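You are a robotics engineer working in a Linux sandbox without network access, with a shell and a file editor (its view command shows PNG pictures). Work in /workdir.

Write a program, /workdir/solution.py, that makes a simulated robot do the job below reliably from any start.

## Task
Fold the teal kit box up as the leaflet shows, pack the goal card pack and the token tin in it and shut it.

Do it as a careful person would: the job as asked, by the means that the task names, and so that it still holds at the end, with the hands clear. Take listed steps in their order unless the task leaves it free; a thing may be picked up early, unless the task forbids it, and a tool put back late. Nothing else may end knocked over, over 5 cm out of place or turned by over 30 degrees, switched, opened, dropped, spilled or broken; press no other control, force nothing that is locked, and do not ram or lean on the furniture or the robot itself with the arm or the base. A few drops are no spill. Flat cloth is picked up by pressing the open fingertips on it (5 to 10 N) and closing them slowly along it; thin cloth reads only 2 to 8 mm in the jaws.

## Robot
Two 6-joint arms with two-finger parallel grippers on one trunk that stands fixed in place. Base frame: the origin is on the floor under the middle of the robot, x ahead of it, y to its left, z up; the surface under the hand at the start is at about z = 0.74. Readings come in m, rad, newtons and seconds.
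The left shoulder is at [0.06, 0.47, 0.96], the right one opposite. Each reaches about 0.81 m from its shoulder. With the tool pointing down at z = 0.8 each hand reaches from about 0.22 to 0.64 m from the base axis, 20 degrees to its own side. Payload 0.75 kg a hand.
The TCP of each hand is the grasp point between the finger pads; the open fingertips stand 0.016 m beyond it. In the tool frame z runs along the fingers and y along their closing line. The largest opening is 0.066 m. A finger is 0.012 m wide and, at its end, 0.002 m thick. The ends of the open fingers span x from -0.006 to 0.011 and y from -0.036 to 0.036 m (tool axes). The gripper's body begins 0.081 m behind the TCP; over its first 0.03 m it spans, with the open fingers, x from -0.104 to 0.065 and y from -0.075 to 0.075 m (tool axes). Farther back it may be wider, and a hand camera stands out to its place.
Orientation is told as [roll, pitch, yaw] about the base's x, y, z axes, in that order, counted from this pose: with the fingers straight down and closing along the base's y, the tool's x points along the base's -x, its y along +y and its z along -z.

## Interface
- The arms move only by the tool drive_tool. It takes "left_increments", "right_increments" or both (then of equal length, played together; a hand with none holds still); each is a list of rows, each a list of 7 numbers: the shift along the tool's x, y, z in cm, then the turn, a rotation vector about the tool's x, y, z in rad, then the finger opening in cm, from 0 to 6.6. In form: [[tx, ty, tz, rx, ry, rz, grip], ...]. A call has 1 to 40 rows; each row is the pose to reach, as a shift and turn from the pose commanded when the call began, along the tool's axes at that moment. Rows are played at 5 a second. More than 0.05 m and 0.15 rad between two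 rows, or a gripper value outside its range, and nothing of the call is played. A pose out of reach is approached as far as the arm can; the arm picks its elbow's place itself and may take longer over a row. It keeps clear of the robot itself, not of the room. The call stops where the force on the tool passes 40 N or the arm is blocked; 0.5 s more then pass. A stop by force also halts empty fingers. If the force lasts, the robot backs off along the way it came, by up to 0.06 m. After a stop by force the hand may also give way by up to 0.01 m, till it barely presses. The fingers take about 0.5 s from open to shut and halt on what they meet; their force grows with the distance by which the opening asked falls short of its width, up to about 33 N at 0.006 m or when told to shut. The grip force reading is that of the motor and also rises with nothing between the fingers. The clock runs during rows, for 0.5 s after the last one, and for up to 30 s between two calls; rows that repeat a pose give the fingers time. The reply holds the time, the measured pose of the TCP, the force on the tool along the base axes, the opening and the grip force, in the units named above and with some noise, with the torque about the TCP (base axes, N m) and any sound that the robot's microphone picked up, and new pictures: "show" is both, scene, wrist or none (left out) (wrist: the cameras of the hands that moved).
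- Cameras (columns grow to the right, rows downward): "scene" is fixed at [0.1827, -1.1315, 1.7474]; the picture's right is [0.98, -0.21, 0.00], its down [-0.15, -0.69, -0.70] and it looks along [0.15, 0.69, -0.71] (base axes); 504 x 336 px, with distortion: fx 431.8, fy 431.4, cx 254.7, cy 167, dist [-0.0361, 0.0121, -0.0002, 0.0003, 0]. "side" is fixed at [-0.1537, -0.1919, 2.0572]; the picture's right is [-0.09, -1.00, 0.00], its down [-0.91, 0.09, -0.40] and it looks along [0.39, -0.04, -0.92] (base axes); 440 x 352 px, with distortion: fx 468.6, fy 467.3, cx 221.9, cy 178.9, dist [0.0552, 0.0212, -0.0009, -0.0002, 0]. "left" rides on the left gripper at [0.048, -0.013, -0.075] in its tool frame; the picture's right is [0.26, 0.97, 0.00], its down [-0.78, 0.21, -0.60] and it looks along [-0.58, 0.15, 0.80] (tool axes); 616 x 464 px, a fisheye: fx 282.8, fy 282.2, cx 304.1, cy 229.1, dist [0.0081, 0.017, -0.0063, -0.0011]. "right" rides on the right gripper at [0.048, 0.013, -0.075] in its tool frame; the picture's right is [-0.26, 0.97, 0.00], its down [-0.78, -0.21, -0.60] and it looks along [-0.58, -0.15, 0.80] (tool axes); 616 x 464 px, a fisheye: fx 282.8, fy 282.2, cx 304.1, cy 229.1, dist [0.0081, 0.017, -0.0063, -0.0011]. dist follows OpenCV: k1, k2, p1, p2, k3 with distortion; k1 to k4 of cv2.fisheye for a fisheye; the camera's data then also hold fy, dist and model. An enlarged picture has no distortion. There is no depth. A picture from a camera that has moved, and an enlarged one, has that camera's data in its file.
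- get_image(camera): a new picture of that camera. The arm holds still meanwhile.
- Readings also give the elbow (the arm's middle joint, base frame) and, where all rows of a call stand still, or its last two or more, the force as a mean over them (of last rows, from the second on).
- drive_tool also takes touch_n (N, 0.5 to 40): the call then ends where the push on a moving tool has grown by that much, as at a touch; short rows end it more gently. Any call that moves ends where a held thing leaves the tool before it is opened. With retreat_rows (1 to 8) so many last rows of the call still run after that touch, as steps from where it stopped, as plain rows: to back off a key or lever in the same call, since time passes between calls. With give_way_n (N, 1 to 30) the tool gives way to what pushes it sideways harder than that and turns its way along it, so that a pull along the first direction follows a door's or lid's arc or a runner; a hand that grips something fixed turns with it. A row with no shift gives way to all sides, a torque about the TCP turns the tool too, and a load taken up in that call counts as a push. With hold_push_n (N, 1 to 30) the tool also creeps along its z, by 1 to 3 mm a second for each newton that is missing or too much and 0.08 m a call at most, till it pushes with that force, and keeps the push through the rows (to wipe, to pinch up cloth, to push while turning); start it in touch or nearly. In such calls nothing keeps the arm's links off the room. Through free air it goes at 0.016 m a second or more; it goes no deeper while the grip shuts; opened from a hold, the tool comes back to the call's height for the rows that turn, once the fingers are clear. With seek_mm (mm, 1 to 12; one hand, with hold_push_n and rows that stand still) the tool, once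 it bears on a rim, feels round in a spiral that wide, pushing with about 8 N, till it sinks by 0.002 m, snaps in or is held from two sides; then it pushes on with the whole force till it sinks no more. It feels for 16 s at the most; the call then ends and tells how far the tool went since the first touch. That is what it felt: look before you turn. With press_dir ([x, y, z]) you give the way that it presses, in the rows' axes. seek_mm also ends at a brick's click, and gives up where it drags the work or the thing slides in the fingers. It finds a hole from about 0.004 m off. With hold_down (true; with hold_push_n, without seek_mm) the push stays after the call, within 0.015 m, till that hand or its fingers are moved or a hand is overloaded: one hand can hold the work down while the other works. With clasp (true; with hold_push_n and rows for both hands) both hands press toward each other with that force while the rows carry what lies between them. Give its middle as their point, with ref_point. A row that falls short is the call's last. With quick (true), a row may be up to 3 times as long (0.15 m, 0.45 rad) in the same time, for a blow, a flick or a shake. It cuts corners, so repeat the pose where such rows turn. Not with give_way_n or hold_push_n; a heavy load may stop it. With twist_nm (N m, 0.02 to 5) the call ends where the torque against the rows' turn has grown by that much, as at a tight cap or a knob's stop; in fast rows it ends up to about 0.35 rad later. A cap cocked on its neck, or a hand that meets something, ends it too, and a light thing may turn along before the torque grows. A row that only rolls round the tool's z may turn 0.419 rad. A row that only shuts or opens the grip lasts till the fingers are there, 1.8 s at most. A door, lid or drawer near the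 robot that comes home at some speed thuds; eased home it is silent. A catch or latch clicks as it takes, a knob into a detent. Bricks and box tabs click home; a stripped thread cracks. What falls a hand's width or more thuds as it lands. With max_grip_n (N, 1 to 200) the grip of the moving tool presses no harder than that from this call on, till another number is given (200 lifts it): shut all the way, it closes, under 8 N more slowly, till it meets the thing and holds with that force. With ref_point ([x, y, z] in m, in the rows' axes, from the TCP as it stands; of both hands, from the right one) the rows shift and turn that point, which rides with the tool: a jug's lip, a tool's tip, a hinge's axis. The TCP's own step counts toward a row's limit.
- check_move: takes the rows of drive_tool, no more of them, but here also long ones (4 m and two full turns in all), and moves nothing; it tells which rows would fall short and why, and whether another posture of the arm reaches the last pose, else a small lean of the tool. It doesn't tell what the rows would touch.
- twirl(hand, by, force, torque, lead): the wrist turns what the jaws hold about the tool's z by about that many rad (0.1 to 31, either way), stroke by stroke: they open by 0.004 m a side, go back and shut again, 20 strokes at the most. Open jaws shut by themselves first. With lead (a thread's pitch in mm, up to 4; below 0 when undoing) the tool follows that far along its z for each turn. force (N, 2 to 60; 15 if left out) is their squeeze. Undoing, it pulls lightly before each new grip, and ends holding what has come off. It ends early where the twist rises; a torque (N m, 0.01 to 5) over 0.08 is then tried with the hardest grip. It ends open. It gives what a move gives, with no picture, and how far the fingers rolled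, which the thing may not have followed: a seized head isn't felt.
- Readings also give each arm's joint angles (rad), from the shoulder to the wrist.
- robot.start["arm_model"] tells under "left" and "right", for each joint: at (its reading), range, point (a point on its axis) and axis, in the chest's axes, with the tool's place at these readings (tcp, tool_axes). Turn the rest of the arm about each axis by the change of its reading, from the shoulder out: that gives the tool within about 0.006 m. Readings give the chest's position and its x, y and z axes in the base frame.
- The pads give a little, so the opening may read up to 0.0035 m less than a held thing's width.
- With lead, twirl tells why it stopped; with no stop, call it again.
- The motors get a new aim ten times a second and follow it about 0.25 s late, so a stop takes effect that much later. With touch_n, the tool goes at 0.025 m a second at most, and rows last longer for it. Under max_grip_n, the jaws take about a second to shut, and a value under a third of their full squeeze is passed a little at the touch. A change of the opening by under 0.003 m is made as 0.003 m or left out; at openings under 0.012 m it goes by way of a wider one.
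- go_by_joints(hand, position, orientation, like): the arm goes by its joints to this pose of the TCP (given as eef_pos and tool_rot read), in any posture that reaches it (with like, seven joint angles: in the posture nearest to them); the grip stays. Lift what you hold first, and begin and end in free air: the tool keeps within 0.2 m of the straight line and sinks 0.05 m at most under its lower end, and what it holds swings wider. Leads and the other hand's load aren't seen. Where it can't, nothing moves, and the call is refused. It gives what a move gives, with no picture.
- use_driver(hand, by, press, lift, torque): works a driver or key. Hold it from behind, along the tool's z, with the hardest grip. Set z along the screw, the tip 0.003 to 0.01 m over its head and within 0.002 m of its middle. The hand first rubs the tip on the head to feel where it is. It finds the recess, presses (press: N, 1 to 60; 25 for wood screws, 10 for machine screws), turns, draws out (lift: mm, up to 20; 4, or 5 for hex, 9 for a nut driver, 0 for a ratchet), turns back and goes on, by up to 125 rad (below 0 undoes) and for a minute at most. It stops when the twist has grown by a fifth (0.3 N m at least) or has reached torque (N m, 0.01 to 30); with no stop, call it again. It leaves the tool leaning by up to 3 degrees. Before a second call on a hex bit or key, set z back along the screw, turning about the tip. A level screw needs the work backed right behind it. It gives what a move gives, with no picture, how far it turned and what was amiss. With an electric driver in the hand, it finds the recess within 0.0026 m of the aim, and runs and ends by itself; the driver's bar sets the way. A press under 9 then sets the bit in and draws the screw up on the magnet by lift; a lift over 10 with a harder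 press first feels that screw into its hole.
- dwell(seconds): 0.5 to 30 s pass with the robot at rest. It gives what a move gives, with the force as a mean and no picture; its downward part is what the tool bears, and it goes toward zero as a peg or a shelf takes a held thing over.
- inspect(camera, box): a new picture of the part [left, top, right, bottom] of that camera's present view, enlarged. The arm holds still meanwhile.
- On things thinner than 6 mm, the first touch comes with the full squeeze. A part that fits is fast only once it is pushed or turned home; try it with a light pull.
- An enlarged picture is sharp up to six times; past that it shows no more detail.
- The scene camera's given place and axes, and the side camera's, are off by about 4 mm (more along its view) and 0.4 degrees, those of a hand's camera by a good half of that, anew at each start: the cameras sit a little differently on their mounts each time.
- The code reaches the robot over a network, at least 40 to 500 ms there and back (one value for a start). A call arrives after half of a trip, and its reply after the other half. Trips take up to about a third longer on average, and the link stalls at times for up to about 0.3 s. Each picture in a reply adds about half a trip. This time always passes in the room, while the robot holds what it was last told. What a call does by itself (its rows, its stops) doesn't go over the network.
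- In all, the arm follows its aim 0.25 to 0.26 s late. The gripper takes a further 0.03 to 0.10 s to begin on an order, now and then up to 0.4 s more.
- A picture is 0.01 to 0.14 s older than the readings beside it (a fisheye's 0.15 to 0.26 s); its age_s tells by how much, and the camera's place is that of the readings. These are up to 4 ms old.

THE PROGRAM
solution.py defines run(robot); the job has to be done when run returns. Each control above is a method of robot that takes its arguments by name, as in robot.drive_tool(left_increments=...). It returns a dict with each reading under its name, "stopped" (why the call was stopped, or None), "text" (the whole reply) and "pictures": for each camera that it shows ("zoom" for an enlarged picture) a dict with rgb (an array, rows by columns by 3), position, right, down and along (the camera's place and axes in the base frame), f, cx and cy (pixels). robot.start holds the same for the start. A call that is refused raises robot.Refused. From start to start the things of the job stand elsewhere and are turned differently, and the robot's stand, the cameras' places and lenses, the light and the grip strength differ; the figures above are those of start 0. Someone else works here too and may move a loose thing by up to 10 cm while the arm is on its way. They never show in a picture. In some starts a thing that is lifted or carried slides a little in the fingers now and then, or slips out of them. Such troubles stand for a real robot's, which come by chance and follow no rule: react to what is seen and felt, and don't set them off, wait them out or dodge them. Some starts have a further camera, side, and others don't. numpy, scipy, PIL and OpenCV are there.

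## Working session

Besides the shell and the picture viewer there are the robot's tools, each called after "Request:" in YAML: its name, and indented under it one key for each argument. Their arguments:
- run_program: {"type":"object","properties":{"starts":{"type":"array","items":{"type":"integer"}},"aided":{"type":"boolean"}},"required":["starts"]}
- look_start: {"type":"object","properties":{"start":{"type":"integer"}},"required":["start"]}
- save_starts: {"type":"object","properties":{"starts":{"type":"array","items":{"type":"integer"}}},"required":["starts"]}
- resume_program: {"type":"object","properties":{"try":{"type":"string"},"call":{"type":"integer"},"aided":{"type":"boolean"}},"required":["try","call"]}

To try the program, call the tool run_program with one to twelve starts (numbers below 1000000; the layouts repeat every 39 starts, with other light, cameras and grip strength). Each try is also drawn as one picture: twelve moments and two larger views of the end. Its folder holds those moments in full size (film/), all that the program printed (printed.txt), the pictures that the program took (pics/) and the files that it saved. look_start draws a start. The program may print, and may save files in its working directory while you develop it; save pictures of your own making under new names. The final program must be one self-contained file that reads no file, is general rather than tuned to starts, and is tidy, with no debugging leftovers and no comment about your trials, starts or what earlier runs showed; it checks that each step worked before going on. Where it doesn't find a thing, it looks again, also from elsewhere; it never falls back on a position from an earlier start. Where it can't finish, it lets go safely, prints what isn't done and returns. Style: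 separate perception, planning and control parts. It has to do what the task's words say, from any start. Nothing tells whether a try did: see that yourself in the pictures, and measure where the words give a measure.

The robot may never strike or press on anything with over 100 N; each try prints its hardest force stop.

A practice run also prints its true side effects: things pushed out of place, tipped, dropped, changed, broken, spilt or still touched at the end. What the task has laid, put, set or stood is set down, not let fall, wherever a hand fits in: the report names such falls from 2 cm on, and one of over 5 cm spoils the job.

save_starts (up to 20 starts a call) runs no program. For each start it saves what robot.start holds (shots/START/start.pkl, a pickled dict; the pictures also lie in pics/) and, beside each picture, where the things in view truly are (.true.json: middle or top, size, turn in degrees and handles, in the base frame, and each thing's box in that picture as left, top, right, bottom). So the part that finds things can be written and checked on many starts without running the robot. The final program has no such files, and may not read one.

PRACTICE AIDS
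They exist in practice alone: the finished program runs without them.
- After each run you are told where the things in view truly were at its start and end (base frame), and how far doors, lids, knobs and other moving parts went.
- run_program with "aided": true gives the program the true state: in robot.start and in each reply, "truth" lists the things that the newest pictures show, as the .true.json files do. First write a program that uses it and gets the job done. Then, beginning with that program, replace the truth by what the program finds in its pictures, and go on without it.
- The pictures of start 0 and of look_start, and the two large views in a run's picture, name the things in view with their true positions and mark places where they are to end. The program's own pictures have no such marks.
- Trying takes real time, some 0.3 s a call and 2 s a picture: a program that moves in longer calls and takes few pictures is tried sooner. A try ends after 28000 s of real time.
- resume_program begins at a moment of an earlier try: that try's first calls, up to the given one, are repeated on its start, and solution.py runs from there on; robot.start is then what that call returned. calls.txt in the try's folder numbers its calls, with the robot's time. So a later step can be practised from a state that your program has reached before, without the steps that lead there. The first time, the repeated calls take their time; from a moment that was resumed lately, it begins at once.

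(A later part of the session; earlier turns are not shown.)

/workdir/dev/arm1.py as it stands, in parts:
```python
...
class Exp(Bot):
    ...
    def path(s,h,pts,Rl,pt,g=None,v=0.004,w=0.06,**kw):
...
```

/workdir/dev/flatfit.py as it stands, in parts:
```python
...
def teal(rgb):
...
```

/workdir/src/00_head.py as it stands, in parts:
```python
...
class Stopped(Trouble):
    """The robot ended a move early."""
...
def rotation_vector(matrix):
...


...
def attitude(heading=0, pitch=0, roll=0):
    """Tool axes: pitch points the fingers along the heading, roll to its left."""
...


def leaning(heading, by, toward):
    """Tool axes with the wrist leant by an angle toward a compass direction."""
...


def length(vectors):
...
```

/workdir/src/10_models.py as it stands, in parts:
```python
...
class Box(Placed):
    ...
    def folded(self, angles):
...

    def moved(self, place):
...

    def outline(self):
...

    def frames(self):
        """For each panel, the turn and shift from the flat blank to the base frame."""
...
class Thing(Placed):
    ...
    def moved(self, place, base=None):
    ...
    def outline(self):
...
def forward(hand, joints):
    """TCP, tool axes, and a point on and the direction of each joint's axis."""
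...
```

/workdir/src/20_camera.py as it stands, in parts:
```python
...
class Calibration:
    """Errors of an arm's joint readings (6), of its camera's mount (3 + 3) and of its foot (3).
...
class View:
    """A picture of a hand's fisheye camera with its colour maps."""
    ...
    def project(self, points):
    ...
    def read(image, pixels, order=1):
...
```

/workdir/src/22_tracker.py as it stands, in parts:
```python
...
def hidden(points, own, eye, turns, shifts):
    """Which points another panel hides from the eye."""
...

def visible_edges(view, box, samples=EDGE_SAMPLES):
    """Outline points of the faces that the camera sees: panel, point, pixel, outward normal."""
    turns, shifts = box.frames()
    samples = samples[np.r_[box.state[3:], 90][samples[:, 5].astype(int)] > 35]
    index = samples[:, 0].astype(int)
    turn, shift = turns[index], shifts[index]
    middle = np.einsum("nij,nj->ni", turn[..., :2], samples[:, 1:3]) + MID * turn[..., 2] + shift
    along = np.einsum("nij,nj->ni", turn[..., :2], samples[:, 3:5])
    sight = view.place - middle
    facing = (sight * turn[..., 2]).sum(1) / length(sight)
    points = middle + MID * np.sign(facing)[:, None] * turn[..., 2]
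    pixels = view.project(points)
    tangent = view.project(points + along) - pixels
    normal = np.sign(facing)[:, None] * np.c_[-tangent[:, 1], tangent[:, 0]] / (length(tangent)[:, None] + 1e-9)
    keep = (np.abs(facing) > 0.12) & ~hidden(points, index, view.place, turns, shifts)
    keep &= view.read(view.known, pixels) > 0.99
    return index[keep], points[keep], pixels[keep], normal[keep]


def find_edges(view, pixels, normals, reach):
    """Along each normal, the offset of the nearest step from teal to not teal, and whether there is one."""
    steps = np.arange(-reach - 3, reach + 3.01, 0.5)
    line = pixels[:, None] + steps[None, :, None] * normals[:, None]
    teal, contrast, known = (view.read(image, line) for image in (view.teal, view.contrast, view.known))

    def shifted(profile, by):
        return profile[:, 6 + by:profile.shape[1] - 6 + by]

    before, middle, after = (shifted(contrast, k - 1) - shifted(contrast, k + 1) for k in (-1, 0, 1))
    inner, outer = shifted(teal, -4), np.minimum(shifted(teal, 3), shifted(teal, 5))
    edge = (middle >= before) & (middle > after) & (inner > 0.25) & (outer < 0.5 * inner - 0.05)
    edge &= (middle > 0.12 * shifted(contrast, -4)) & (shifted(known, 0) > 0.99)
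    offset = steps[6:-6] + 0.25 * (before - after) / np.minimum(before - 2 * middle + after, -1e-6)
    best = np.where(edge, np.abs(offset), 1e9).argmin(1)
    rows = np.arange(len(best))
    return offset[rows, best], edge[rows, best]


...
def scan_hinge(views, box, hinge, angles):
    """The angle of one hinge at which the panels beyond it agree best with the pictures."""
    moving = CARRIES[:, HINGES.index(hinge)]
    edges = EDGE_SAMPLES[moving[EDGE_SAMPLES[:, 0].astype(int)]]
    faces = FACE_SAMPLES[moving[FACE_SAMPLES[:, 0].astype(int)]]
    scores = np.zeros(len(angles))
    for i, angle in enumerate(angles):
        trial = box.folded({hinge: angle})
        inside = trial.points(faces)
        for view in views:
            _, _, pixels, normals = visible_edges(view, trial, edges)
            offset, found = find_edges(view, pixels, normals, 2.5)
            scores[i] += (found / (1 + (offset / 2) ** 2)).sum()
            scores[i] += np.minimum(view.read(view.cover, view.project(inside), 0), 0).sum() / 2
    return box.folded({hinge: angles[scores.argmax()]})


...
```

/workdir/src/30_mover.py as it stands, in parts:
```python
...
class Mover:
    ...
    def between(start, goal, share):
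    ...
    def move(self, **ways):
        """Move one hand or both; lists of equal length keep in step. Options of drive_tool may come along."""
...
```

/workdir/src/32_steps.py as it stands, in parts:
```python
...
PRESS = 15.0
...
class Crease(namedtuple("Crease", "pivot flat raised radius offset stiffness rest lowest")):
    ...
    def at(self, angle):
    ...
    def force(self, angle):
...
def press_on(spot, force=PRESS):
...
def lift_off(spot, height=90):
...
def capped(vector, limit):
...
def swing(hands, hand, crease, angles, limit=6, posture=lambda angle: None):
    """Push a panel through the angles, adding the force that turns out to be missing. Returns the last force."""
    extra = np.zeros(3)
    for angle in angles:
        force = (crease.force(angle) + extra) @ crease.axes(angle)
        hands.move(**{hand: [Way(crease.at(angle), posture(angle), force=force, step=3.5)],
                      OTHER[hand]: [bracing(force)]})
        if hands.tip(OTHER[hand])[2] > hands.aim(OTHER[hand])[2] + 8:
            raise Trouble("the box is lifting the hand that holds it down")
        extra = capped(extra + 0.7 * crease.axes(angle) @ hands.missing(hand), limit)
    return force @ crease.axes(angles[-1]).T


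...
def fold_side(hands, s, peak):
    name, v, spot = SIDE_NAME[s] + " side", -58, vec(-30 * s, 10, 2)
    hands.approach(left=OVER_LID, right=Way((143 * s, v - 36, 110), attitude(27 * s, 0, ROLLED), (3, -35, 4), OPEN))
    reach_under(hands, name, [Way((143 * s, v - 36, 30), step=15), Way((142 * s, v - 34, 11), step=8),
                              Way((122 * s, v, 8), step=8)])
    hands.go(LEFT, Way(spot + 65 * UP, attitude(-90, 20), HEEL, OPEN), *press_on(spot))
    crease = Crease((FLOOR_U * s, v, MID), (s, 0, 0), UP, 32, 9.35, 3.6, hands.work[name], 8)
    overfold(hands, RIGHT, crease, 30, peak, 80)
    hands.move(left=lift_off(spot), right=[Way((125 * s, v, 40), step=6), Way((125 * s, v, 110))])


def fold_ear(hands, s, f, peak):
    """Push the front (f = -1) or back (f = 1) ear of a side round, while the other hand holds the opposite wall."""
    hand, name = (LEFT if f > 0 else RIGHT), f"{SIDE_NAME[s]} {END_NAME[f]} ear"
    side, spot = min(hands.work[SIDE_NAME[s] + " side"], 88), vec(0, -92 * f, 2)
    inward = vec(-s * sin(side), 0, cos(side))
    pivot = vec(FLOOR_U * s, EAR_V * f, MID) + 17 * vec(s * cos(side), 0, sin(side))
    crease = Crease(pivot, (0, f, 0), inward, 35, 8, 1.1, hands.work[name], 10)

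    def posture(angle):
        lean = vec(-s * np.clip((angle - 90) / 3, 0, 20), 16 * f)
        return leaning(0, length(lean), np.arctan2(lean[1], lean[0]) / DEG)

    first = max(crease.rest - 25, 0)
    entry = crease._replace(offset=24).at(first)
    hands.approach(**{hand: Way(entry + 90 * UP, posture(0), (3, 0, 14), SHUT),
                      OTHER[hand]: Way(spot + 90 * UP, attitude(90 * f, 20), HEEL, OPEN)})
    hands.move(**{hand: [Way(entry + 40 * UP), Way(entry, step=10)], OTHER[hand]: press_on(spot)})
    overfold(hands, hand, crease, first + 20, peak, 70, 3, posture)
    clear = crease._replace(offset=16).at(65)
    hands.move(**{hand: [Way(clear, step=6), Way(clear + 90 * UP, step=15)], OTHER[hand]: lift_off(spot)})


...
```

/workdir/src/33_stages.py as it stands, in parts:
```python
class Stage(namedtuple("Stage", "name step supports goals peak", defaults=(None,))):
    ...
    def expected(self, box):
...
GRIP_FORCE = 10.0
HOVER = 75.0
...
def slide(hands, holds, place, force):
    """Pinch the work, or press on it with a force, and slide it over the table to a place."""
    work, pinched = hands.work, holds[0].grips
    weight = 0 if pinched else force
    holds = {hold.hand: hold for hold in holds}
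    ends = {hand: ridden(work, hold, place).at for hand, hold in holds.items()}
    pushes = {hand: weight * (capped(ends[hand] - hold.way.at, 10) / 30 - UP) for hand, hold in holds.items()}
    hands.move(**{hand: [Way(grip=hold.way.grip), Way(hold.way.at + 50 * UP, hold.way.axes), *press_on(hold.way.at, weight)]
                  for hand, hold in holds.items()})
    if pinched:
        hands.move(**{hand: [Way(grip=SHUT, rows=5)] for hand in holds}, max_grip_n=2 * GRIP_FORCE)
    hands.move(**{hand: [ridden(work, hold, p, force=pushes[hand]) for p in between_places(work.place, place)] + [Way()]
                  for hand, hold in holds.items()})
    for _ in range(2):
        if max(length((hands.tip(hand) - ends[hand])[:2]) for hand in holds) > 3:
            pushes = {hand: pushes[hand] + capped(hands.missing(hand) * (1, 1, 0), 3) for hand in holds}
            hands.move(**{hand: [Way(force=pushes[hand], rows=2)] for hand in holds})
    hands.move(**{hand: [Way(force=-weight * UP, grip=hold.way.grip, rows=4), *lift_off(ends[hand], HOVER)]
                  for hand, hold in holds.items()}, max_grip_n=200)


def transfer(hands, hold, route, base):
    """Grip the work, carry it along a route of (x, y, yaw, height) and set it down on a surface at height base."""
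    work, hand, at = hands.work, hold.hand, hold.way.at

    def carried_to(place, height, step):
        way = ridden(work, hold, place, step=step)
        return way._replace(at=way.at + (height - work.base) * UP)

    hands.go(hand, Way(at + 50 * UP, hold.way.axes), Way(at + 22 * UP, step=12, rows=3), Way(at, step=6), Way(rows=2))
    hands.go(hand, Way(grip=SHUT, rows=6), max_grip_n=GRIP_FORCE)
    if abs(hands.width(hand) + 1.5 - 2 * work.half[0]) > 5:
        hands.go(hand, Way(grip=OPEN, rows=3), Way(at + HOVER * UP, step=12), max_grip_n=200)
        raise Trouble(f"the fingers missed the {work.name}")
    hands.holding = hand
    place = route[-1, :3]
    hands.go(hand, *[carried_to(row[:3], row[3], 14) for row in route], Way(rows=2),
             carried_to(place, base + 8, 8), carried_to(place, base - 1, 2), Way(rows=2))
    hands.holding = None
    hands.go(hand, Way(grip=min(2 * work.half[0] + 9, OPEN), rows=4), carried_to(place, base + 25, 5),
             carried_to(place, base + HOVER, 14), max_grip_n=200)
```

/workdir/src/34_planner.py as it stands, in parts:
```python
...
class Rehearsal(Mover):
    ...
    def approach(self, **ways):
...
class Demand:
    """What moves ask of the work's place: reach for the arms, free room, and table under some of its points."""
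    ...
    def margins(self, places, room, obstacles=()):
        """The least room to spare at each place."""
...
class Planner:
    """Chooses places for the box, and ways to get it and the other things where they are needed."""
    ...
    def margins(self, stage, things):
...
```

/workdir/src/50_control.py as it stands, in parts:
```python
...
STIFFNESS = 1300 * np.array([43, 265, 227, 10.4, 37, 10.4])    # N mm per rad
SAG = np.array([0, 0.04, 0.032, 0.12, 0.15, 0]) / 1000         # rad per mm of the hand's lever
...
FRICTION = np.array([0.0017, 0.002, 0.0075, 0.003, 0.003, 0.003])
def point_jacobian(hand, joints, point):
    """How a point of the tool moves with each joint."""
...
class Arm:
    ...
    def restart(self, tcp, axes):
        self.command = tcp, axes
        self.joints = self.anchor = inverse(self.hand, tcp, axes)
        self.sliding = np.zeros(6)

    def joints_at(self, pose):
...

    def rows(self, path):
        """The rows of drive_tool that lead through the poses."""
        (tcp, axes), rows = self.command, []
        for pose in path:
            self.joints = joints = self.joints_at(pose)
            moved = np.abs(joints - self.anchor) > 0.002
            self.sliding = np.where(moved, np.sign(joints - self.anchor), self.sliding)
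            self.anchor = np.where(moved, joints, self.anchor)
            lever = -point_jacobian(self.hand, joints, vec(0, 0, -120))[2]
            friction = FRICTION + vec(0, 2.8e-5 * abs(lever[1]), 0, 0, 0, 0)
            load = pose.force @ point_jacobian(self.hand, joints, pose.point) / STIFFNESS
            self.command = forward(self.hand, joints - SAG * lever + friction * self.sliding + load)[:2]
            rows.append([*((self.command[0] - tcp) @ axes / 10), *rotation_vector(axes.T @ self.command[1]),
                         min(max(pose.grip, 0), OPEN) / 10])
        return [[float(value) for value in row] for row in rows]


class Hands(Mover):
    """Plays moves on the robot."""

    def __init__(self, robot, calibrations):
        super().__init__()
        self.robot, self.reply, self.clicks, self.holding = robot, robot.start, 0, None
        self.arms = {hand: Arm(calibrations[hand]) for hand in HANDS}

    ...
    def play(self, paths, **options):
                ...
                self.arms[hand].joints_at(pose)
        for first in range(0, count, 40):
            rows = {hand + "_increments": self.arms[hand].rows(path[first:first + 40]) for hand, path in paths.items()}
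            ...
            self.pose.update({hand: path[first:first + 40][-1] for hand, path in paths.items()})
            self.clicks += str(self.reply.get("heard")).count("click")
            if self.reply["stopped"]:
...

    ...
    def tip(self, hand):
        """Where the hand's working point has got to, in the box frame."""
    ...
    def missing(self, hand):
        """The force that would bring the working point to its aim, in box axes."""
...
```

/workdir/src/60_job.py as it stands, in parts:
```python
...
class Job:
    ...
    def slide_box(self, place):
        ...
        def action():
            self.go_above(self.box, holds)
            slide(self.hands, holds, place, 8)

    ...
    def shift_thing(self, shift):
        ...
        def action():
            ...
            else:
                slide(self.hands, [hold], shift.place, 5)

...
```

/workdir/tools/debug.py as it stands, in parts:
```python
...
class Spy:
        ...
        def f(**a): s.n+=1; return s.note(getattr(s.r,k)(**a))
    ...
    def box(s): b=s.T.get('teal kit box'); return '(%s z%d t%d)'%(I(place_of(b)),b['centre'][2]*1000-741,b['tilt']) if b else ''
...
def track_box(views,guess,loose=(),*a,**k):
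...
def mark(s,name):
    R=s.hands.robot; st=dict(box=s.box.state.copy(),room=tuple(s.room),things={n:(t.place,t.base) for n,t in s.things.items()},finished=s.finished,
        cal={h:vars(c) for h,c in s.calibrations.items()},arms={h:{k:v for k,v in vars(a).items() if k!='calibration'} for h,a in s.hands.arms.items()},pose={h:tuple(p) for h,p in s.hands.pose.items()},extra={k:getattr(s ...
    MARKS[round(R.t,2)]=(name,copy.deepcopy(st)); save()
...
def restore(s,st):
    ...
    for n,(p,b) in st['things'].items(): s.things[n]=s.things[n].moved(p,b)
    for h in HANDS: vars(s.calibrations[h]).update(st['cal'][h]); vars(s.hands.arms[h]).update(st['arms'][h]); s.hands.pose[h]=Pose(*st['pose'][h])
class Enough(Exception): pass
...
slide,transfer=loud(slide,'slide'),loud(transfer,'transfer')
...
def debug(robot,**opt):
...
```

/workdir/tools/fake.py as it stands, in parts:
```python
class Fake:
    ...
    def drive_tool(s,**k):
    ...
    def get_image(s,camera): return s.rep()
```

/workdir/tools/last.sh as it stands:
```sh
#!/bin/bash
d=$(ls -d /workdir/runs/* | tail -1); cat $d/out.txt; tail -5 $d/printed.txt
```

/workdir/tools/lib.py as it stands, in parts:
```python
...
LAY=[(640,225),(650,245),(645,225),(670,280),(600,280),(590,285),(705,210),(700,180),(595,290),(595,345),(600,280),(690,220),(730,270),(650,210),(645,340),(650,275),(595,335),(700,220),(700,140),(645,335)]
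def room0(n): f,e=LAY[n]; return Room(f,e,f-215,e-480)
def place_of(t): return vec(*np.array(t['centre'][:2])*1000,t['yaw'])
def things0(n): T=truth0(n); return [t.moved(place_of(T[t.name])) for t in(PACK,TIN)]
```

Request:
resume_program:
  try: "049_start0"
  call: 26
  aided: true

```text
start 0: the program ran to its end; ended at 228 s after 113 calls; force stops 0; side effects: none; picture: runs/052_start0/film.png
truly, at the start (base frame, m): teal kit box middle [0.326, -0.105, 0.741], turned -3.0 degrees; goal card pack middle [0.554, -0.119, 0.749], turned -78.0 degrees; teal kit box inside top [0.326, -0.103, 0.743], turned -3.0 degrees; token tin middle [0.527, 0.025, 0.749], turned -111.0 degrees; teal kit box inner wall middle [0.319, -0.247, 0.741], turned to 0.0 degrees (shut 90.0, open 0.0); teal kit box wall top middle [0.32, -0.223, 0.741], turned to -0.0 degrees (shut 90.0, open 0.0); teal kit box front wall middle [0.321, -0.198, 0.741], turned to -0.0 degrees (shut 90.0, open 0.0); teal kit box right front ear middle [0.426, -0.206, 0.741], turned to -0.0 degrees (shut 90.0, open 0.0); teal kit box lid middle [0.336, 0.076, 0.741], turned to 0.0 degrees (shut 90.0, open 0.0); teal kit box back wall middle [0.331, -0.012, 0.741], turned to -0.0 degrees (shut 90.0, open 0.0); teal kit box left front ear middle [0.216, -0.194, 0.741], turned to -0.0 degrees (shut 90.0, open 0.0); teal kit box right lid wing middle [0.432, 0.074, 0.741], turned to 0.0 degrees (shut 90.0, open 0.0); box leaflet middle [0.529, -0.475, 0.873], turned -90.0 degrees; teal kit box right back ear middle [0.436, -0.018, 0.741], turned to 0.0 degrees (shut 90.0, open 0.0); teal kit box lid flap middle [0.34, 0.159, 0.741], turned to 0.0 degrees (shut 90.0, open 0.0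); teal kit box left lid wing middle [0.241, 0.084, 0.741], turned to 0.0 degrees (shut 90.0, open 0.0)
truly, at the end (base frame, m): teal kit box middle [0.37, 0.027, 0.742], turned -5.0 degrees; goal card pack middle [0.554, -0.119, 0.749], turned -78.0 degrees; teal kit box inside top [0.37, 0.029, 0.743], turned -5.0 degrees; token tin middle [0.528, 0.025, 0.749], turned -111.0 degrees; teal kit box front wall middle [0.362, -0.066, 0.741], turned to 0.1 degrees (shut 90.0, open 0.0); teal kit box wall top middle [0.36, -0.091, 0.742], turned to 0.2 degrees (shut 90.0, open 0.0); teal kit box inner wall middle [0.358, -0.115, 0.742], turned to -0.0 degrees (shut 90.0, open 0.0); teal kit box left front ear middle [0.257, -0.059, 0.742], turned to 0.1 degrees (shut 90.0, open 0.0); teal kit box back wall middle [0.378, 0.12, 0.742], turned to -0.2 degrees (shut 90.0, open 0.0); teal kit box lid middle [0.385, 0.201, 0.77], turned to 25.9 degrees (shut 90.0, open 0.0); teal kit box right front ear middle [0.467, -0.077, 0.742], turned to 0.1 degrees (shut 90.0, open 0.0); teal kit box left side middle [0.265, 0.036, 0.742], turned to 0.0 degrees (shut 90.0, open 0.0); teal kit box left lid wing middle [0.29, 0.212, 0.772], turned to 0.1 degrees (shut 90.0, open 0.0); teal kit box left back ear middle [0.273, 0.128, 0.742], turned to 0.0 degrees (shut 90.0, open 0.0); teal kit box right side middle [0.475, 0.018, 0.742], turned to 0.0 degrees (shut 90.0, open 0.0); teal kit box right lid wing middle [0.481, 0.195, 0.772], turned to 0.1 degrees (shut 90.0, open 0.0)
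truly, parts that move: teal kit box inner wall turns from 90 (shut) to 0 (open) degrees: 0 at the start, 0 to 0 on the way, -0 at the end; teal kit box wall top turns from 90 (shut) to 0 (open) degrees: -0 at the start, -0 to 0.2 on the way, 0.2 at the end; teal kit box front wall turns from 90 (shut) to 0 (open) degrees: -0 at the start, -0 to 0.1 on the way, 0.1 at the end; teal kit box right front ear turns from 90 (shut) to 0 (open) degrees: -0 at the start, -0 to 0.1 on the way, 0.1 at the end; teal kit box lid turns from 90 (shut) to 0 (open) degrees: 0 at the start, 0 to 29.2 on the way, 25.9 at the end; teal kit box back wall turns from 90 (shut) to 0 (open) degrees: -0 at the start, -0.2 to -0 on the way, -0.2 at the end; teal kit box left front ear turns from 90 (shut) to 0 (open) degrees: -0 at the start, -0 to 0.1 on the way, 0.1 at the end; teal kit box right lid wing turns from 90 (shut) to 0 (open) degrees: 0 at the start, 0 to 0.1 on the way, 0.1 at the end
```

```bash
cd /workdir; tools/last.sh
```

```text
held vshut 10 F3.4/-0.0 tip 0 box 0 | F-3.6/0.2 tip -1 box 0 | F-0.1/0.3 tip 0 box 0
held vopen 10 F3.4/0.2 tip 0 box 0 | F-3.8/0.2 tip -0 box 0 | F-0.2/0.4 tip -0 box 0
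held p22 10 F4.0/0.7 tip 0 box 0 | F-3.3/-2.0 tip -7 box 1 | F1.9/-0.4 tip -6 box 0
held r20 10 F2.7/-2.5 tip 12 box 0 | F-4.9/-1.3 tip -9 box 0 | F-0.3/-1.4 tip -0 box 0
free vshut 10 F3.3/0.0 tip 3 box 2 | F-2.7/0.5 tip -8 box -8 | F0.8/0.2 tip -0 box 0
free vopen 10 F3.4/-0.1 tip 1 box 1 | F-2.5/0.5 tip -9 box -7 | F0.9/0.2 tip 1 box 1
free p22 10 F2.9/0.6 tip 8 box 7 | F-1.9/-1.5 tip -22 box -16 | F1.9/0.2 tip 3 box -1
free r20 10 F2.1/-1.9 tip 16 box 13 | F-3.2/1.1 tip -22 box -8 | F1.3/-0.6 tip -0 box -1
free vshut 4 F2.4/-0.1 tip 8 box 8 | F-0.7/1.0 tip -28 box -17 | F0.6/0.4 tip 16 box 6
free vshut 18 F3.6/-0.0 tip 0 box 0 | F-3.5/0.2 tip -1 box 0 | F0.1/0.3 tip 0 box 0
DONE
t 228 wall 172 cpu 5 calls 113
```

```bash
cd /workdir; cat > solution.py <<'E'
exec(open('/workdir/tools/debug.py').read())
def first(J):
    H=J.hands; R=H.robot; b=J.box; H.work=b
    spot=vec(0,-88,2)
    def rub(name,way,N=8):
        out=[]
        for t in(vec(1,0,0),vec(-1,0,0)):
            H.go(RIGHT,way._replace(at=spot+20*UP),*press_on(spot,N)); q0=H.tip(RIGHT); o=[]
            for F in(2,3,4,5,6,7,8,9):
                H.go(RIGHT,Way(force=F*t-N*UP,rows=2)); d=(H.tip(RIGHT)-q0)@t; o.append('%.0f'%d)
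                if d>12: break
            out.append(' '.join(o)); H.go(RIGHT,Way(force=-N*UP),*lift_off(spot,25))
        print(name,' | '.join(out))
    ways={'vshut':Way(spot,attitude(),TIP,0),'v90':Way(spot,attitude(90),TIP,0),'v90open':Way(spot,attitude(90),TIP,66),'p22':Way(spot,attitude(90,22),HEEL,0),'p22open':Way(spot,attitude(90,22),HEEL,66),'r20':Way(spot,attitude(0,0,20),TIP,0)}
    H.approach(left=Way((0,92,80),attitude(-90,22),HEEL,66),right=Way(spot+80*UP,attitude(),TIP,0))
    H.go(LEFT,*press_on(vec(0,92,2),28))
    for k,w in ways.items(): rub(k,w)
    R.get_image(camera='side'); print(R.box())
def run(robot): debug(robot, truth_angles=True, resume='049_start0', first=first)
E
```

```text
(no output)
```

Request:
resume_program:
  try: "049_start0"
  call: 26
  aided: true

```text
start 0: the program ran to its end; ended at 257 s after 117 calls; force stops 0; side effects: kit box back is still touched; picture: runs/053_start0/film.png
truly, at the start (base frame, m): teal kit box middle [0.326, -0.105, 0.741], turned -3.0 degrees; goal card pack middle [0.554, -0.119, 0.749], turned -78.0 degrees; teal kit box inside top [0.326, -0.103, 0.743], turned -3.0 degrees; token tin middle [0.527, 0.025, 0.749], turned -111.0 degrees; teal kit box inner wall middle [0.319, -0.247, 0.741], turned to 0.0 degrees (shut 90.0, open 0.0); teal kit box wall top middle [0.32, -0.223, 0.741], turned to -0.0 degrees (shut 90.0, open 0.0); teal kit box front wall middle [0.321, -0.198, 0.741], turned to -0.0 degrees (shut 90.0, open 0.0); teal kit box right front ear middle [0.426, -0.206, 0.741], turned to -0.0 degrees (shut 90.0, open 0.0); teal kit box lid middle [0.336, 0.076, 0.741], turned to 0.0 degrees (shut 90.0, open 0.0); teal kit box back wall middle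 [0.331, -0.012, 0.741], turned to -0.0 degrees (shut 90.0, open 0.0); teal kit box left front ear middle [0.216, -0.194, 0.741], turned to -0.0 degrees (shut 90.0, open 0.0); teal kit box right lid wing middle [0.432, 0.074, 0.741], turned to 0.0 degrees (shut 90.0, open 0.0); box leaflet middle [0.529, -0.475, 0.873], turned -90.0 degrees; teal kit box right back ear middle [0.436, -0.018, 0.741], turned to 0.0 degrees (shut 90.0, open 0.0); teal kit box lid flap middle [0.34, 0.159, 0.741], turned to 0.0 degrees (shut 90.0, open 0.0); teal kit box left lid wing middle [0.241, 0.084, 0.741], turned to 0.0 degrees (shut 90.0, open 0.0)
truly, at the end (base frame, m): teal kit box middle [0.356, 0.037, 0.742], turned -4.0 degrees; goal card pack middle [0.554, -0.119, 0.749], turned -78.0 degrees; teal kit box inside top [0.356, 0.039, 0.743], turned -4.0 degrees; token tin middle [0.527, 0.025, 0.749], turned -111.0 degrees; teal kit box back wall middle [0.362, 0.13, 0.741], turned to -0.1 degrees (shut 90.0, open 0.0); teal kit box front wall middle [0.35, -0.056, 0.742], turned to -0.0 degrees (shut 90.0, open 0.0); teal kit box wall top middle [0.348, -0.081, 0.742], turned to 0.2 degrees (shut 90.0, open 0.0); teal kit box inner wall middle [0.346, -0.105, 0.742], turned to -0.0 degrees (shut 90.0, open 0.0); teal kit box lid middle [0.368, 0.209, 0.774], turned to 29.0 degrees (shut 90.0, open 0.0); teal kit box left back ear middle [0.257, 0.136, 0.742], turned to 0.0 degrees (shut 90.0, open 0.0); teal kit box right back ear middle [0.467, 0.122, 0.742], turned to 0.0 degrees (shut 90.0, open 0.0); teal kit box right front ear middle [0.455, -0.065, 0.742], turned to 0.0 degrees (shut 90.0, open 0.0); teal kit box left front ear middle [0.244, -0.051, 0.742],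 turned to 0.0 degrees (shut 90.0, open 0.0); teal kit box left lid wing middle [0.273, 0.218, 0.775], turned to 0.1 degrees (shut 90.0, open 0.0); teal kit box right lid wing middle [0.463, 0.205, 0.775], turned to 0.1 degrees (shut 90.0, open 0.0); teal kit box left side middle [0.251, 0.044, 0.742], turned to 0.0 degrees (shut 90.0, open 0.0)
truly, parts that move: teal kit box inner wall turns from 90 (shut) to 0 (open) degrees: 0 at the start, 0 to 0 on the way, -0 at the end; teal kit box wall top turns from 90 (shut) to 0 (open) degrees: -0 at the start, -0 to 0.2 on the way, 0.2 at the end; teal kit box front wall turns from 90 (shut) to 0 (open) degrees: -0 at the start, -0 to -0 on the way, -0 at the end; teal kit box right front ear turns from 90 (shut) to 0 (open) degrees: -0 at the start, -0 to -0 on the way, 0 at the end; teal kit box lid turns from 90 (shut) to 0 (open) degrees: 0 at the start, 0 to 29.2 on the way, 29 at the end; teal kit box back wall turns from 90 (shut) to 0 (open) degrees: -0 at the start, -0.1 to -0 on the way, -0.1 at the end; teal kit box left front ear turns from 90 (shut) to 0 (open) degrees: -0 at the start, -0 to -0 on the way, 0 at the end; teal kit box right lid wing turns from 90 (shut) to 0 (open) degrees: 0 at the start, 0 to 0.1 on the way, 0.1 at the end
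```

```bash
cd /workdir; tools/last.sh
```

```text
vshut 0 0 0 0 1 2 16 | -0 0 0 0 1 8 9 9
v90 0 0 0 0 2 2 16 | 0 0 0 0 3 5 11 11
v90open 0 0 0 0 1 1 3 4 | 0 0 0 1 1 1 7 7
p22 0 0 0 1 2 4 15 | 0 0 1 2 3 3 5 7
p22open 0 0 0 0 0 0 4 11 | 0 0 0 1 1 2 2 6
r20 -0 0 0 2 13 | -0 0 2 3 4 7 10 10
(356 37 -4 z1 t0)
DONE
t 257 wall 211 cpu 5 calls 117
```

```bash
cd /workdir; cat >> tools/lib.py <<'E'
def looks(run):
    L,C=pickle.load(open(glob.glob('/workdir/runs/%s*/looks.pkl'%run)[0],'rb')); cal={}
    for h in C: cal[h]=Calibration.__new__(Calibration); vars(cal[h]).update(C[h])
    for l in L: l['views']=lambda l=l:[View(p,cal[h]) for h,p in l['pics']]; l['truebox']=Box(l['guess']).folded({h:a for h,a in l['true'].items() if a is not None}).moved(place_of(l['T']['teal kit box']))
    return L
def crop(view,box,im,pad=12,size=420):
    px=view.project(box.outline()); lo=np.clip(px.min(0)-pad,0,None).astype(int); hi=(px.max(0)+pad).astype(int); c=im[lo[1]:hi[1],lo[0]:hi[0]]; k=size/max(c.shape[:2]); c=cv2.resize(c,None,fx=k,fy=k,interpolation=cv2.INTER_CUBIC)
    o=np.zeros((size,size,3),np.uint8); o[:c.shape[0],:c.shape[1]]=c[:size,:size]; return o
E
cat > /tmp/a.py <<'E'
exec(open('/workdir/tools/lib.py').read())
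L=looks('049'); l=[l for l in L if 'near back ear' in l['loose']][0]; V=l['views']()
ims=[crop(v,l['truebox'],np.asarray(p['rgb'])[...,::-1].copy(),size=560) for v,(h,p) in zip(V,l['pics'])]
cv2.imwrite('/workdir/view/a.png',np.vstack([np.hstack(ims[:2]),np.hstack(ims[2:])]))
E
python3 /tmp/a.py
```

```text
(no output)
```

View /workdir/view/a.png

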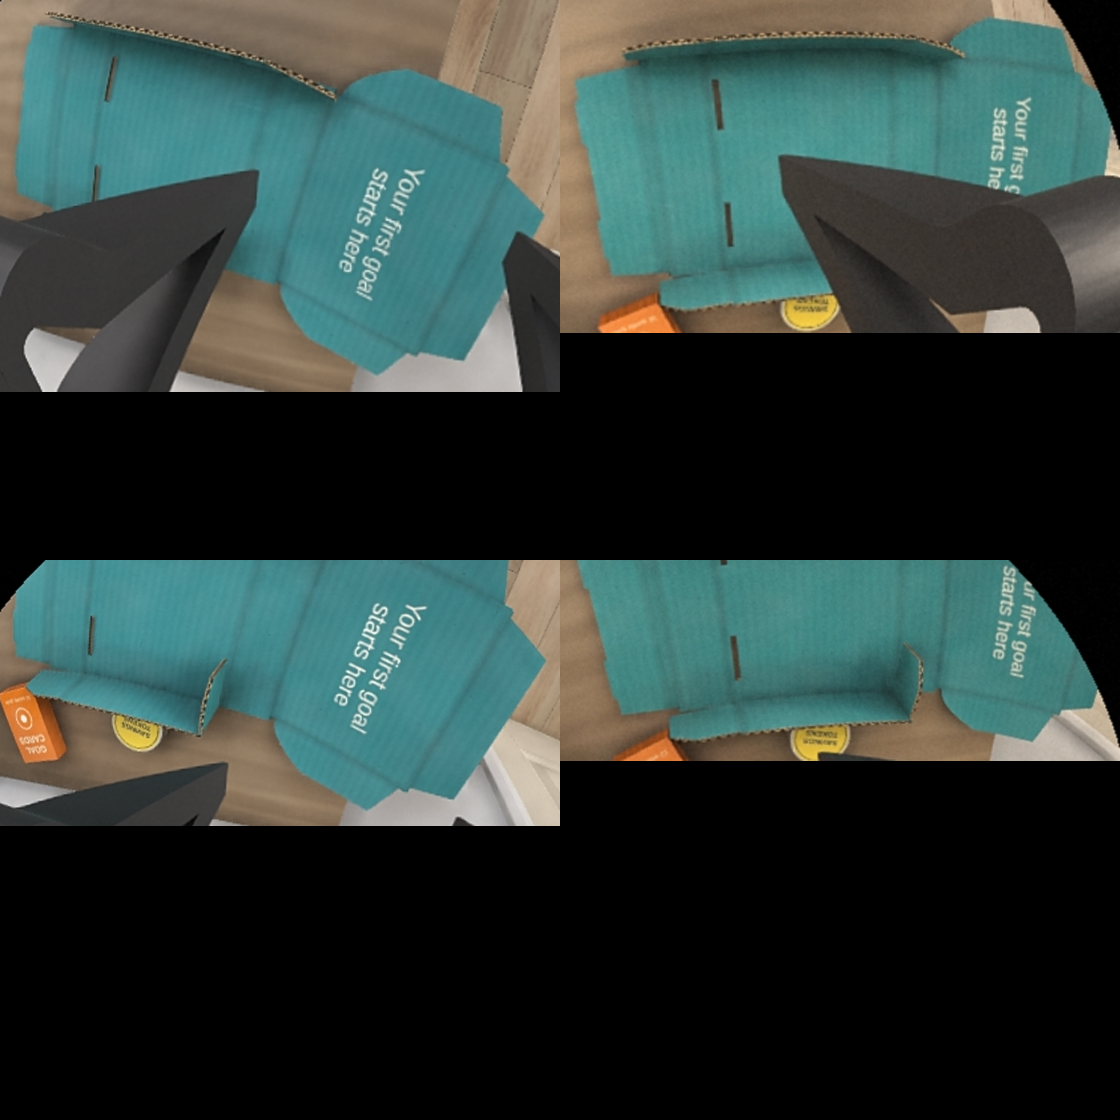

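```bash
cd /workdir; python3 - <<'E'
p='src/22_tracker.py'; s=open(p).read()
a=s.index("def visible_edges"); b=s.index("def find_edges")
s=s[:a]+'''def visible_edges(view, box, samples=EDGE_SAMPLES):
    """Where the picture may step from teal to something else: panel, point, pixel, and normal away from the teal.

    That is at the outline of a face that the camera sees, and on both sides of a brown cut edge that it sees.
    """
    turns, shifts = box.frames()
    samples = samples[np.r_[box.state[3:], 90][samples[:, 5].astype(int)] > 35]
    samples, face = np.vstack([samples, samples]), np.repeat([1, -1], len(samples))[:, None]
    index = samples[:, 0].astype(int)
    turn, shift = turns[index], shifts[index]
    points = np.einsum("nij,nj->ni", turn[..., :2], samples[:, 1:3]) + MID * (1 + face) * turn[..., 2] + shift
    along = np.einsum("nij,nj->ni", turn[..., :2], samples[:, 3:5])
    sight = (view.place - points) / length(view.place - points)[:, None]
    cut_seen = (samples[:, 5] < 0) & ((sight * np.cross(along, turn[..., 2])).sum(1) > 0.5)
    pixels = view.project(points)
    tangent = view.project(points + along) - pixels
    normal = face * np.c_[-tangent[:, 1], tangent[:, 0]] / (length(tangent)[:, None] + 1e-9)
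    keep = (cut_seen | ((sight * face * turn[..., 2]).sum(1) > 0.12)) & (view.read(view.known, pixels) > 0.99)
    keep[keep] = ~hidden(points[keep], index[keep], view.place, turns, shifts)
    return index[keep], points[keep], pixels[keep], normal[keep]


'''+s[b:]
s=s.replace('''        inside = trial.points(faces)
        for view in views:''','''        inside, normal = trial.points(faces), trial.frames()[0][faces[:, 0].astype(int), :, 2]
        for view in views:
            facing = np.abs(((view.place - inside) * normal).sum(1)) / length(view.place - inside)''')
s=s.replace("scores[i] += np.minimum(view.read(view.cover, view.project(inside), 0), 0).sum() / 2","scores[i] += np.minimum(view.read(view.cover, view.project(inside[facing > 0.25]), 0), 0).sum() / 2")
open(p,'w').write(s)

p='src/32_steps.py'; s=open(p).read()
s=s.replace("force = (crease.force(angle) + extra) @ crease.axes(angle)","force = crease.force(angle) @ crease.axes(angle) + extra")
s=s.replace("extra = capped(extra + 0.7 * crease.axes(angle) @ hands.missing(hand), limit)","extra = capped(extra + 0.7 * hands.missing(hand), limit)")
s=s.replace("(s, 0, 0), UP, 32, 9.35, 3.6,","(s, 0, 0), UP, 30, 9.35, 3.6,")
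s=s.replace("lean = vec(-s * np.clip((angle - 90) / 3, 0, 20), 16 * f)","lean = vec(s * np.interp(angle, (25, 90, 150), (23, 0, -20)), f * np.interp(angle, (0, 70), (10, 20)))")
s=s.replace("entry = crease._replace(offset=24).at(first)","entry = crease._replace(offset=22).at(first)")
open(p,'w').write(s)

p='src/33_stages.py'; s=open(p).read()
a=s.index("    for _ in range(2):\n        if max(length((hands.tip"); b=s.index("def transfer")
s=s[:a]+'''    for _ in range(3):
        misses = {hand: (ends[hand] - hands.tip(hand)) * (1, 1, 0) for hand in holds}
        if max(map(length, misses.values())) > 3.5:
            hands.move(**{hand: [Way(hands.aim(hand) + capped(misses[hand], 20), step=8)] for hand in holds})
    hands.move(**{hand: [Way(ends[hand], force=-weight * UP, grip=hold.way.grip, rows=4), *lift_off(ends[hand], HOVER)]
                  for hand, hold in holds.items()}, max_grip_n=200)


'''+s[b:]
open(p,'w').write(s)
p='src/60_job.py'; s=open(p).read()
s=s.replace("slide(self.hands, holds, place, 8)","slide(self.hands, holds, place, PRESS)").replace("[hold], shift.place, 5)","[hold], shift.place, GRIP_FORCE)")
open(p,'w').write(s)

p='src/50_control.py'; s=open(p).read()
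a=s.index("    def rows(self, path):"); b=s.index("class Hands")
s=s[:a]+'''    def commands(self, path):
        """The poses to command, beginning with the last one, so that the hand goes through the true ones."""
        commands = [self.command]
        for pose in path:
            self.joints = joints = self.joints_at(pose)
            moved = np.abs(joints - self.anchor) > 0.002
            self.sliding = np.where(moved, np.sign(joints - self.anchor), self.sliding)
            self.anchor = np.where(moved, joints, self.anchor)
            lever = -point_jacobian(self.hand, joints, vec(0, 0, -120))[2]
            friction = FRICTION + vec(0, 2.8e-5 * abs(lever[1]), 0, 0, 0, 0)
            load = pose.force @ point_jacobian(self.hand, joints, pose.point) / STIFFNESS
            tcp, axes = forward(self.hand, joints - SAG * lever + friction * self.sliding + load)[:2]
            commands.append(pose._replace(tcp=tcp, axes=axes, point=np.zeros(3)))
        self.command = commands[-1]
        return commands


def increment(first, pose):
    """A row of drive_tool."""
    row = *((pose.tcp - first.tcp) @ first.axes / 10), *rotation_vector(first.axes.T @ pose.axes), pose.grip / 10
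    return [float(value) for value in row[:6]] + [float(np.clip(row[6], 0, OPEN / 10))]


def row_size(first, second):
    """A step's size as a share of the longest row."""
    return max(length(second.tcp - first.tcp) / 48, length(rotation_vector(first.axes.T @ second.axes)) / 0.145)


'''+s[b:]
s=s.replace("        self.command = tcp, axes\n","        self.command = Pose(tcp, axes, OPEN, np.zeros(3), TIP)\n")
a=s.index("        for first in range(0, count, 40):"); b=s.index("            self.clicks +=")
s=s[:a]+'''        commands = {hand: self.arms[hand].commands(path) for hand, path in paths.items()}
        parts = [1 + int(max(row_size(*poses[i:i + 2]) for poses in commands.values())) for i in range(count)]
        commands = {hand: poses[:1] + [self.between(a, b, (k + 1) / n) for a, b, n in zip(poses, poses[1:], parts)
                                       for k in range(n)] for hand, poses in commands.items()}
        self.pose.update({hand: path[-1] for hand, path in paths.items()})
        for first in range(0, sum(parts), 40):
            rows = {hand + "_increments": [increment(poses[first], pose) for pose in poses[first + 1:first + 41]]
                    for hand, poses in commands.items()}
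            extra = options if first + 40 >= sum(parts) else {k: v for k, v in options.items() if k != "show"}
            try:
                self.reply = self.robot.drive_tool(**rows, **extra)
            except self.robot.Refused as refusal:
                raise Stopped(str(refusal)) from refusal
'''+s[b:]
open(p,'w').write(s)
p='tools/debug.py'; s=open(p).read()
s=s.replace("{k:v for k,v in vars(a).items() if k!='calibration'}","{k:tuple(v) if k=='command' else v for k,v in vars(a).items() if k!='calibration'}")
s=s.replace("s.hands.pose[h]=Pose(*st['pose'][h])","s.hands.pose[h]=Pose(*st['pose'][h]); a=s.hands.arms[h]; a.command=Pose(*a.command[:2],OPEN,np.zeros(3),TIP)")
open(p,'w').write(s)
E
cat > tools/track.py <<'E'
"""offline tracker check: track.py run [run...]"""
exec(open('/workdir/tools/lib.py').read())
for r in sys.argv[1:]:
  for i,l in enumerate(looks(r)):
    if not l['loose'] and not os.environ.get('ALL'): continue
    t=time.time(); f=track_box(l['views'](),Box(l['guess']),l['loose']); b=f.box; T=l['true']
    print(r,i,b.place-l['truebox'].place,*['%s=%d/%s(n%d s%.1f)'%(h,b[h],T[h] if T[h] is None else round(T[h]),f.matched[NAMES.index(h)],f.spread[3+HINGES.index(h)]) for h in HINGES if h in l['loose'] or T[h] is not None and abs(T[h]-b[h])>5],'%.1fs'%(time.time()-t))
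E
python3 tools/track.py 049 051; cat /tmp/t2.py | head -30; cat /tmp/par.sh
```

```text
049 1 [-4.  -1.   0.2] lid=29/29(n13 s1.0) 0.6s
049 6 [-3.9 -1.   0.4] far side=58/58(n83 s0.7) 0.5s
049 7 [-3.4 -1.6  0.4] far side=66/66(n84 s0.5) 0.5s
049 9 [-3.9 -1.4 -0.4] far side=84/84(n80 s0.4) 0.5s
049 14 [-3.4 -2.  -0.6] near side=81/81(n66 s0.4) near back ear=1/-9(n0 s4.0) 0.5s
049 15 [-3.6 -1.8 -0.2] far back ear=88/88(n60 s0.5) 0.5s
049 17 [-4.1 -2.  -0.5] near back ear=9/9(n24 s0.6) 0.5s
exec(open('/workdir/tools/lib.py').read())
I=lambda a: ' '.join('%d'%round(x) for x in a)
def show(s): return '%s %s%s%d %sm%d'%(s.thing.name[-3:],s.hold.hand[0],'g' if s.hold.grips else 'p',tilt(s.hold),'' if s.base else '(%s)>(%s)'%(I(s.thing.place),I(s.place)),s.margin)
for n in map(int,sys.argv[1:]):
    t0=time.time(); P=Planner(room0(n)); th=things0(n); box=Box(place_of(truth0(n)['teal kit box'])); out=[]
    for i,st in enumerate(STAGES):
        if st.name=='shut the lid':
            done=[]
            for k,u in((0,27),(1,-38)):
                target=vec(*box.to_base((u,0,0))[:2],box.place[2]); oth=[th[1-k]]
                for _ in range(3):
                    s=P.packing(th[k],target,box,oth)
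                    if s and s.margin>0: out.append('PACK '+show(s)); th[k]=s.thing.moved(s.place,CARD); break
                    s=P.shift(th[k],P.staging(th[k],target,box,oth),box,oth)
                    if not s: out.append('NO WAY'); break
                    out.append('stage '+show(s)); th[k]=s.thing.moved(s.place)
            th=[]
        for _ in range(3 if i==0 else 0):
            t=P.in_the_way(STAGES[i:],box,th)
            if not t: break
            k=th.index(t); oth=[th[1-k]]; s=P.shift(t,P.parking(STAGES[i:],box,t),box,oth); out.append('park '+show(s)); th[k]=s.thing.moved(s.place)
        if not P.suits(st,box.place,th):
            p=P.station(STAGES[i:],box,th); m,h=P.box_hold(box,p,th)
            sweep=min([t.distance(carried(box.moved((0,0,0)).outline(),between_places(box.place,p))).min() for t in th]+[99])
            box=box.moved(p); mm=P.margin(st,p,th); out.append('%d:(%s)m%d/%s%d/s%d'%(i,I(p),mm,h.hand[0],m,sweep) if min(mm,m,sweep)<6 else str(i))
        box=st.expected(box)
    print(n,'%.0fs'%(time.time()-t0),'|'.join(out))
export OMP_NUM_THREADS=1 OPENBLAS_NUM_THREADS=1; (python $1 0 1 2 3 4 5 6 7 8 9 > /tmp/a.txt 2>&1 & python $1 10 11 12 13 14 15 16 17 18 19 > /tmp/b.txt 2>&1; wait); cat /tmp/a.txt /tmp/b.txt
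```

```bash
cd /workdir; cp /tmp/par.sh tools/par.sh; cat > tools/maps.py <<'E'
"""best margin of each stage in each layout (no things)"""
exec(open('/workdir/tools/lib.py').read())
for n in map(int,sys.argv[1:]):
    P=Planner(room0(n)); th=things0(n)
    print(n,LAY[n],' '.join('%d/%d'%(P.maps[s.name].max(),P.margins(s,th).max()) for s in STAGES))
E
bash tools/par.sh tools/maps.py; python3 tools/clear.py 0 3 4 5 6
```

```text
0 (640, 225) 41/20 28/28 48/6 3/3 31/13 32/32 33/9 27/27 18/18 37/24 42/36 56/52 66/52 31/31 63/49
1 (650, 245) 35/19 28/28 50/14 8/3 28/13 38/30 33/14 29/26 18/11 36/36 40/38 51/50 65/50 31/31 65/54
2 (645, 225) 41/28 28/28 48/14 6/3 31/16 37/37 33/17 28/28 20/20 38/28 42/38 56/55 68/57 31/31 66/54
3 (670, 280) 28/12 31/28 50/4 15/15 26/15 35/31 37/-4 31/29 20/11 37/17 37/37 42/37 64/40 31/31 62/51
4 (600, 280) 28/-11 24/4 34/0 -12/-12 15/4 17/5 27/-11 16/15 5/1 22/15 24/7 40/23 55/28 31/28 54/40
5 (590, 285) 23/-11 19/4 31/-4 -12/-12 8/4 10/10 23/-7 15/14 4/1 15/9 19/4 38/13 51/26 31/20 54/26
6 (705, 210) 45/45 35/35 48/36 27/24 36/31 50/45 38/27 43/43 38/38 52/51 47/47 61/61 76/67 31/31 75/64
7 (700, 180) 51/33 35/30 39/34 31/23 36/15 45/40 38/17 43/43 36/30 56/51 52/46 69/68 76/59 31/31 76/57
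8 (595, 290) 22/-8 24/6 34/-8 -12/-12 12/6 12/11 27/-12 15/15 5/1 14/10 19/10 35/23 55/28 31/28 54/28
9 (595, 345) 5/-12 23/0 27/-7 -12/-12 11/2 11/-4 20/-3 10/5 1/1 8/4 10/6 20/20 46/19 31/31 47/40
10 (600, 280) 28/5 24/24 34/-7 -12/-12 15/7 17/17 27/-10 16/16 5/5 22/11 24/16 40/33 55/40 31/31 54/51
11 (690, 220) 45/36 31/31 48/34 23/21 36/22 47/46 38/20 40/40 33/33 50/43 48/48 60/60 75/62 31/31 71/61
12 (730, 270) 29/29 41/35 58/48 35/35 34/25 45/40 38/27 42/42 40/35 52/52 32/32 60/60 75/73 31/31 74/74
13 (650, 210) 45/24 28/28 44/18 8/3 31/11 37/30 33/8 29/29 21/18 42/36 47/40 62/51 71/54 31/31 66/56
14 (645, 340) 8/8 28/28 39/12 3/3 24/10 20/18 22/13 20/20 11/11 23/22 16/16 22/22 56/45 31/31 54/53
15 (650, 275) 29/8 29/28 49/1 8/3 26/13 36/16 33/-2 28/24 18/15 34/28 32/18 42/37 61/44 31/31 62/45
16 (595, 335) 8/-5 25/8 30/-12 -12/-12 11/2 11/5 20/0 14/11 1/1 8/3 10/9 20/17 47/27 31/26 51/40
17 (700, 220) 45/42 35/34 48/25 26/22 36/23 49/49 38/30 43/43 35/35 51/50 47/39 59/59 75/70 31/31 73/71
18 (700, 140) 53/36 33/33 29/21 31/22 36/22 35/35 30/21 44/44 28/28 63/49 57/45 70/64 73/62 31/31 68/62
19 (645, 335) 8/8 28/28 37/6 3/3 24/13 22/22 23/3 20/20 11/9 23/20 18/18 27/27 56/43 31/31 54/47
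3 turn in the far back ear [292.  10.  -6.] 33s {}
4 turn in the near back ear [432. -46.   0.] 33s {}
5 turn in the far front ear [362.  52. -30.] 33s {}
6 turn in the near front ear [432.  52.   0.] 31s {}
```

```bash
cd /workdir; python3 - <<'E'
p='src/32_steps.py'; s=open(p).read()
s=s.replace("def fold_ear(hands, s, f, peak):","def fold_ear(hands, s, f, peak, heading=0):").replace("return leaning(0, length(lean),","return leaning(heading, length(lean),")
open(p,'w').write(s)
E
cat > /tmp/a.py <<'E'
exec(open('/workdir/tools/lib.py').read())
box=Box()
for s in STAGES[:3]: box=s.expected(box)
for s,f in((1,1),(1,-1),(-1,1),(-1,-1)):
  for head in(-120,-90,-60,-30,0,30,60,90,120):
    d=Demand(partial(fold_ear,s=s,f=f,peak=165,heading=head),box,[(40,105),(-40,105)]); o=[]
    for n in(5,9,0):
        m=d.margins(PLACES,room0(n)); o.append('%d %s n%d'%(m.max(),PLACES[m.argmax()].astype(int),(m>0).sum()))
    if m.max()>-12: print(s,f,head,*o)
E
python3 /tmp/a.py
```

```text
1 1 -120 -6 [390  -4  30] n0 -5 [376  52  24] n0 18 [418 -46  30] n190
1 1 -90 -6 [306 -18   0] n0 -2 [292 -46  -6] n0 15 [320 -32   0] n184
1 1 -60 -8 [278 -60  -6] n0 -8 [278 -60  -6] n0 15 [320 -18   0] n56
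1 1 -30 -12 [278 178 -12] n0 -12 [278 178 -12] n0 3 [292 -32  -6] n12
1 1 0 -12 [320 108  18] n0 -12 [320 108  18] n0 3 [292 -32  -6] n20
1 1 30 -11 [390 -18  30] n0 -6 [390  52  30] n0 10 [418 -46  30] n71
1 1 60 -7 [376  -4  24] n0 -5 [376  52  24] n0 15 [320 -32   0] n168
1 1 90 -6 [390  24  30] n0 -2 [292 -46  -6] n0 15 [306 -18  -6] n64
1 1 120 -6 [390  52  30] n0 -6 [376 108  24] n0 6 [306  10 -12] n6
1 -1 -120 -2 [348 150 -42] n0 1 [348 150 -42] n1 0 [334 -32 -12] n1
1 -1 -90 0 [320  66 -30] n0 -2 [334 -46 -42] n0 15 [320  24   0] n50
1 -1 -60 17 [348 150 -24] n48 2 [320 178 -24] n5 35 [362  66 -18] n156
1 -1 -30 20 [348 136 -30] n53 5 [320 150 -18] n13 34 [362  80 -30] n250
1 -1 0 10 [334  94 -30] n36 11 [334 164 -30] n14 32 [362  66 -30] n254
1 -1 30 7 [348  66 -36] n53 12 [348 136 -36] n31 31 [362  24 -36] n299
1 -1 60 7 [348  80 -36] n61 12 [348 136 -36] n40 31 [362  24 -36] n385
1 -1 90 20 [348  80 -30] n135 23 [348 136 -30] n81 43 [362  38 -24] n475
1 -1 120 20 [348  80 -30] n153 24 [348 136 -24] n85 43 [362  38 -24] n497
-1 1 -120 9 [432  10   0] n18 2 [348 -18 -42] n2 30 [460 -32   6] n190
-1 1 -90 9 [432  10   0] n19 2 [348  66 -42] n8 30 [460 -18   6] n239
-1 1 -60 9 [446  10   0] n23 11 [348 178 -36] n23 29 [460 -18   6] n292
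-1 1 -30 14 [418  10   6] n41 11 [348 178 -36] n23 32 [446 -32   6] n321
-1 1 0 8 [418  10   6] n30 11 [348 178 -36] n22 31 [446 -32   6] n296
-1 1 30 12 [418  10   6] n38 12 [348 178 -36] n23 31 [446 -32   6] n308
-1 1 60 8 [446  10   0] n17 12 [348 178 -36] n24 30 [460 -32   6] n205
-1 1 90 7 [348 164 -36] n5 12 [348 178 -36] n24 15 [376  94 -42] n123
-1 1 120 7 [348 164 -36] n6 12 [348 178 -36] n24 15 [376  94 -42] n96
-1 -1 -120 4 [404  66  24] n7 4 [404  66  24] n3 8 [418  10  36] n30
-1 -1 -90 15 [418  66  12] n24 6 [376  94  18] n8 15 [418  66  12] n59
-1 -1 -60 21 [418  66   6] n68 10 [404  94   6] n18 28 [460  38  -6] n161
-1 -1 -30 26 [418  52   0] n124 16 [418  80  -6] n45 33 [446  38  -6] n276
-1 -1 0 21 [432  38   0] n119 20 [418  66   0] n62 33 [446  38  -6] n258
-1 -1 30 27 [418  52   0] n135 24 [418  66   0] n71 33 [446  38  -6] n289
-1 -1 60 21 [432  38   0] n95 18 [418  66   6] n41 30 [460  24  -6] n237
-1 -1 90 20 [432  24   0] n105 19 [432  66   0] n44 30 [460  24  -6] n208
-1 -1 120 21 [432  52   6] n86 16 [432  66   0] n35 30 [460  24  -6] n193
```

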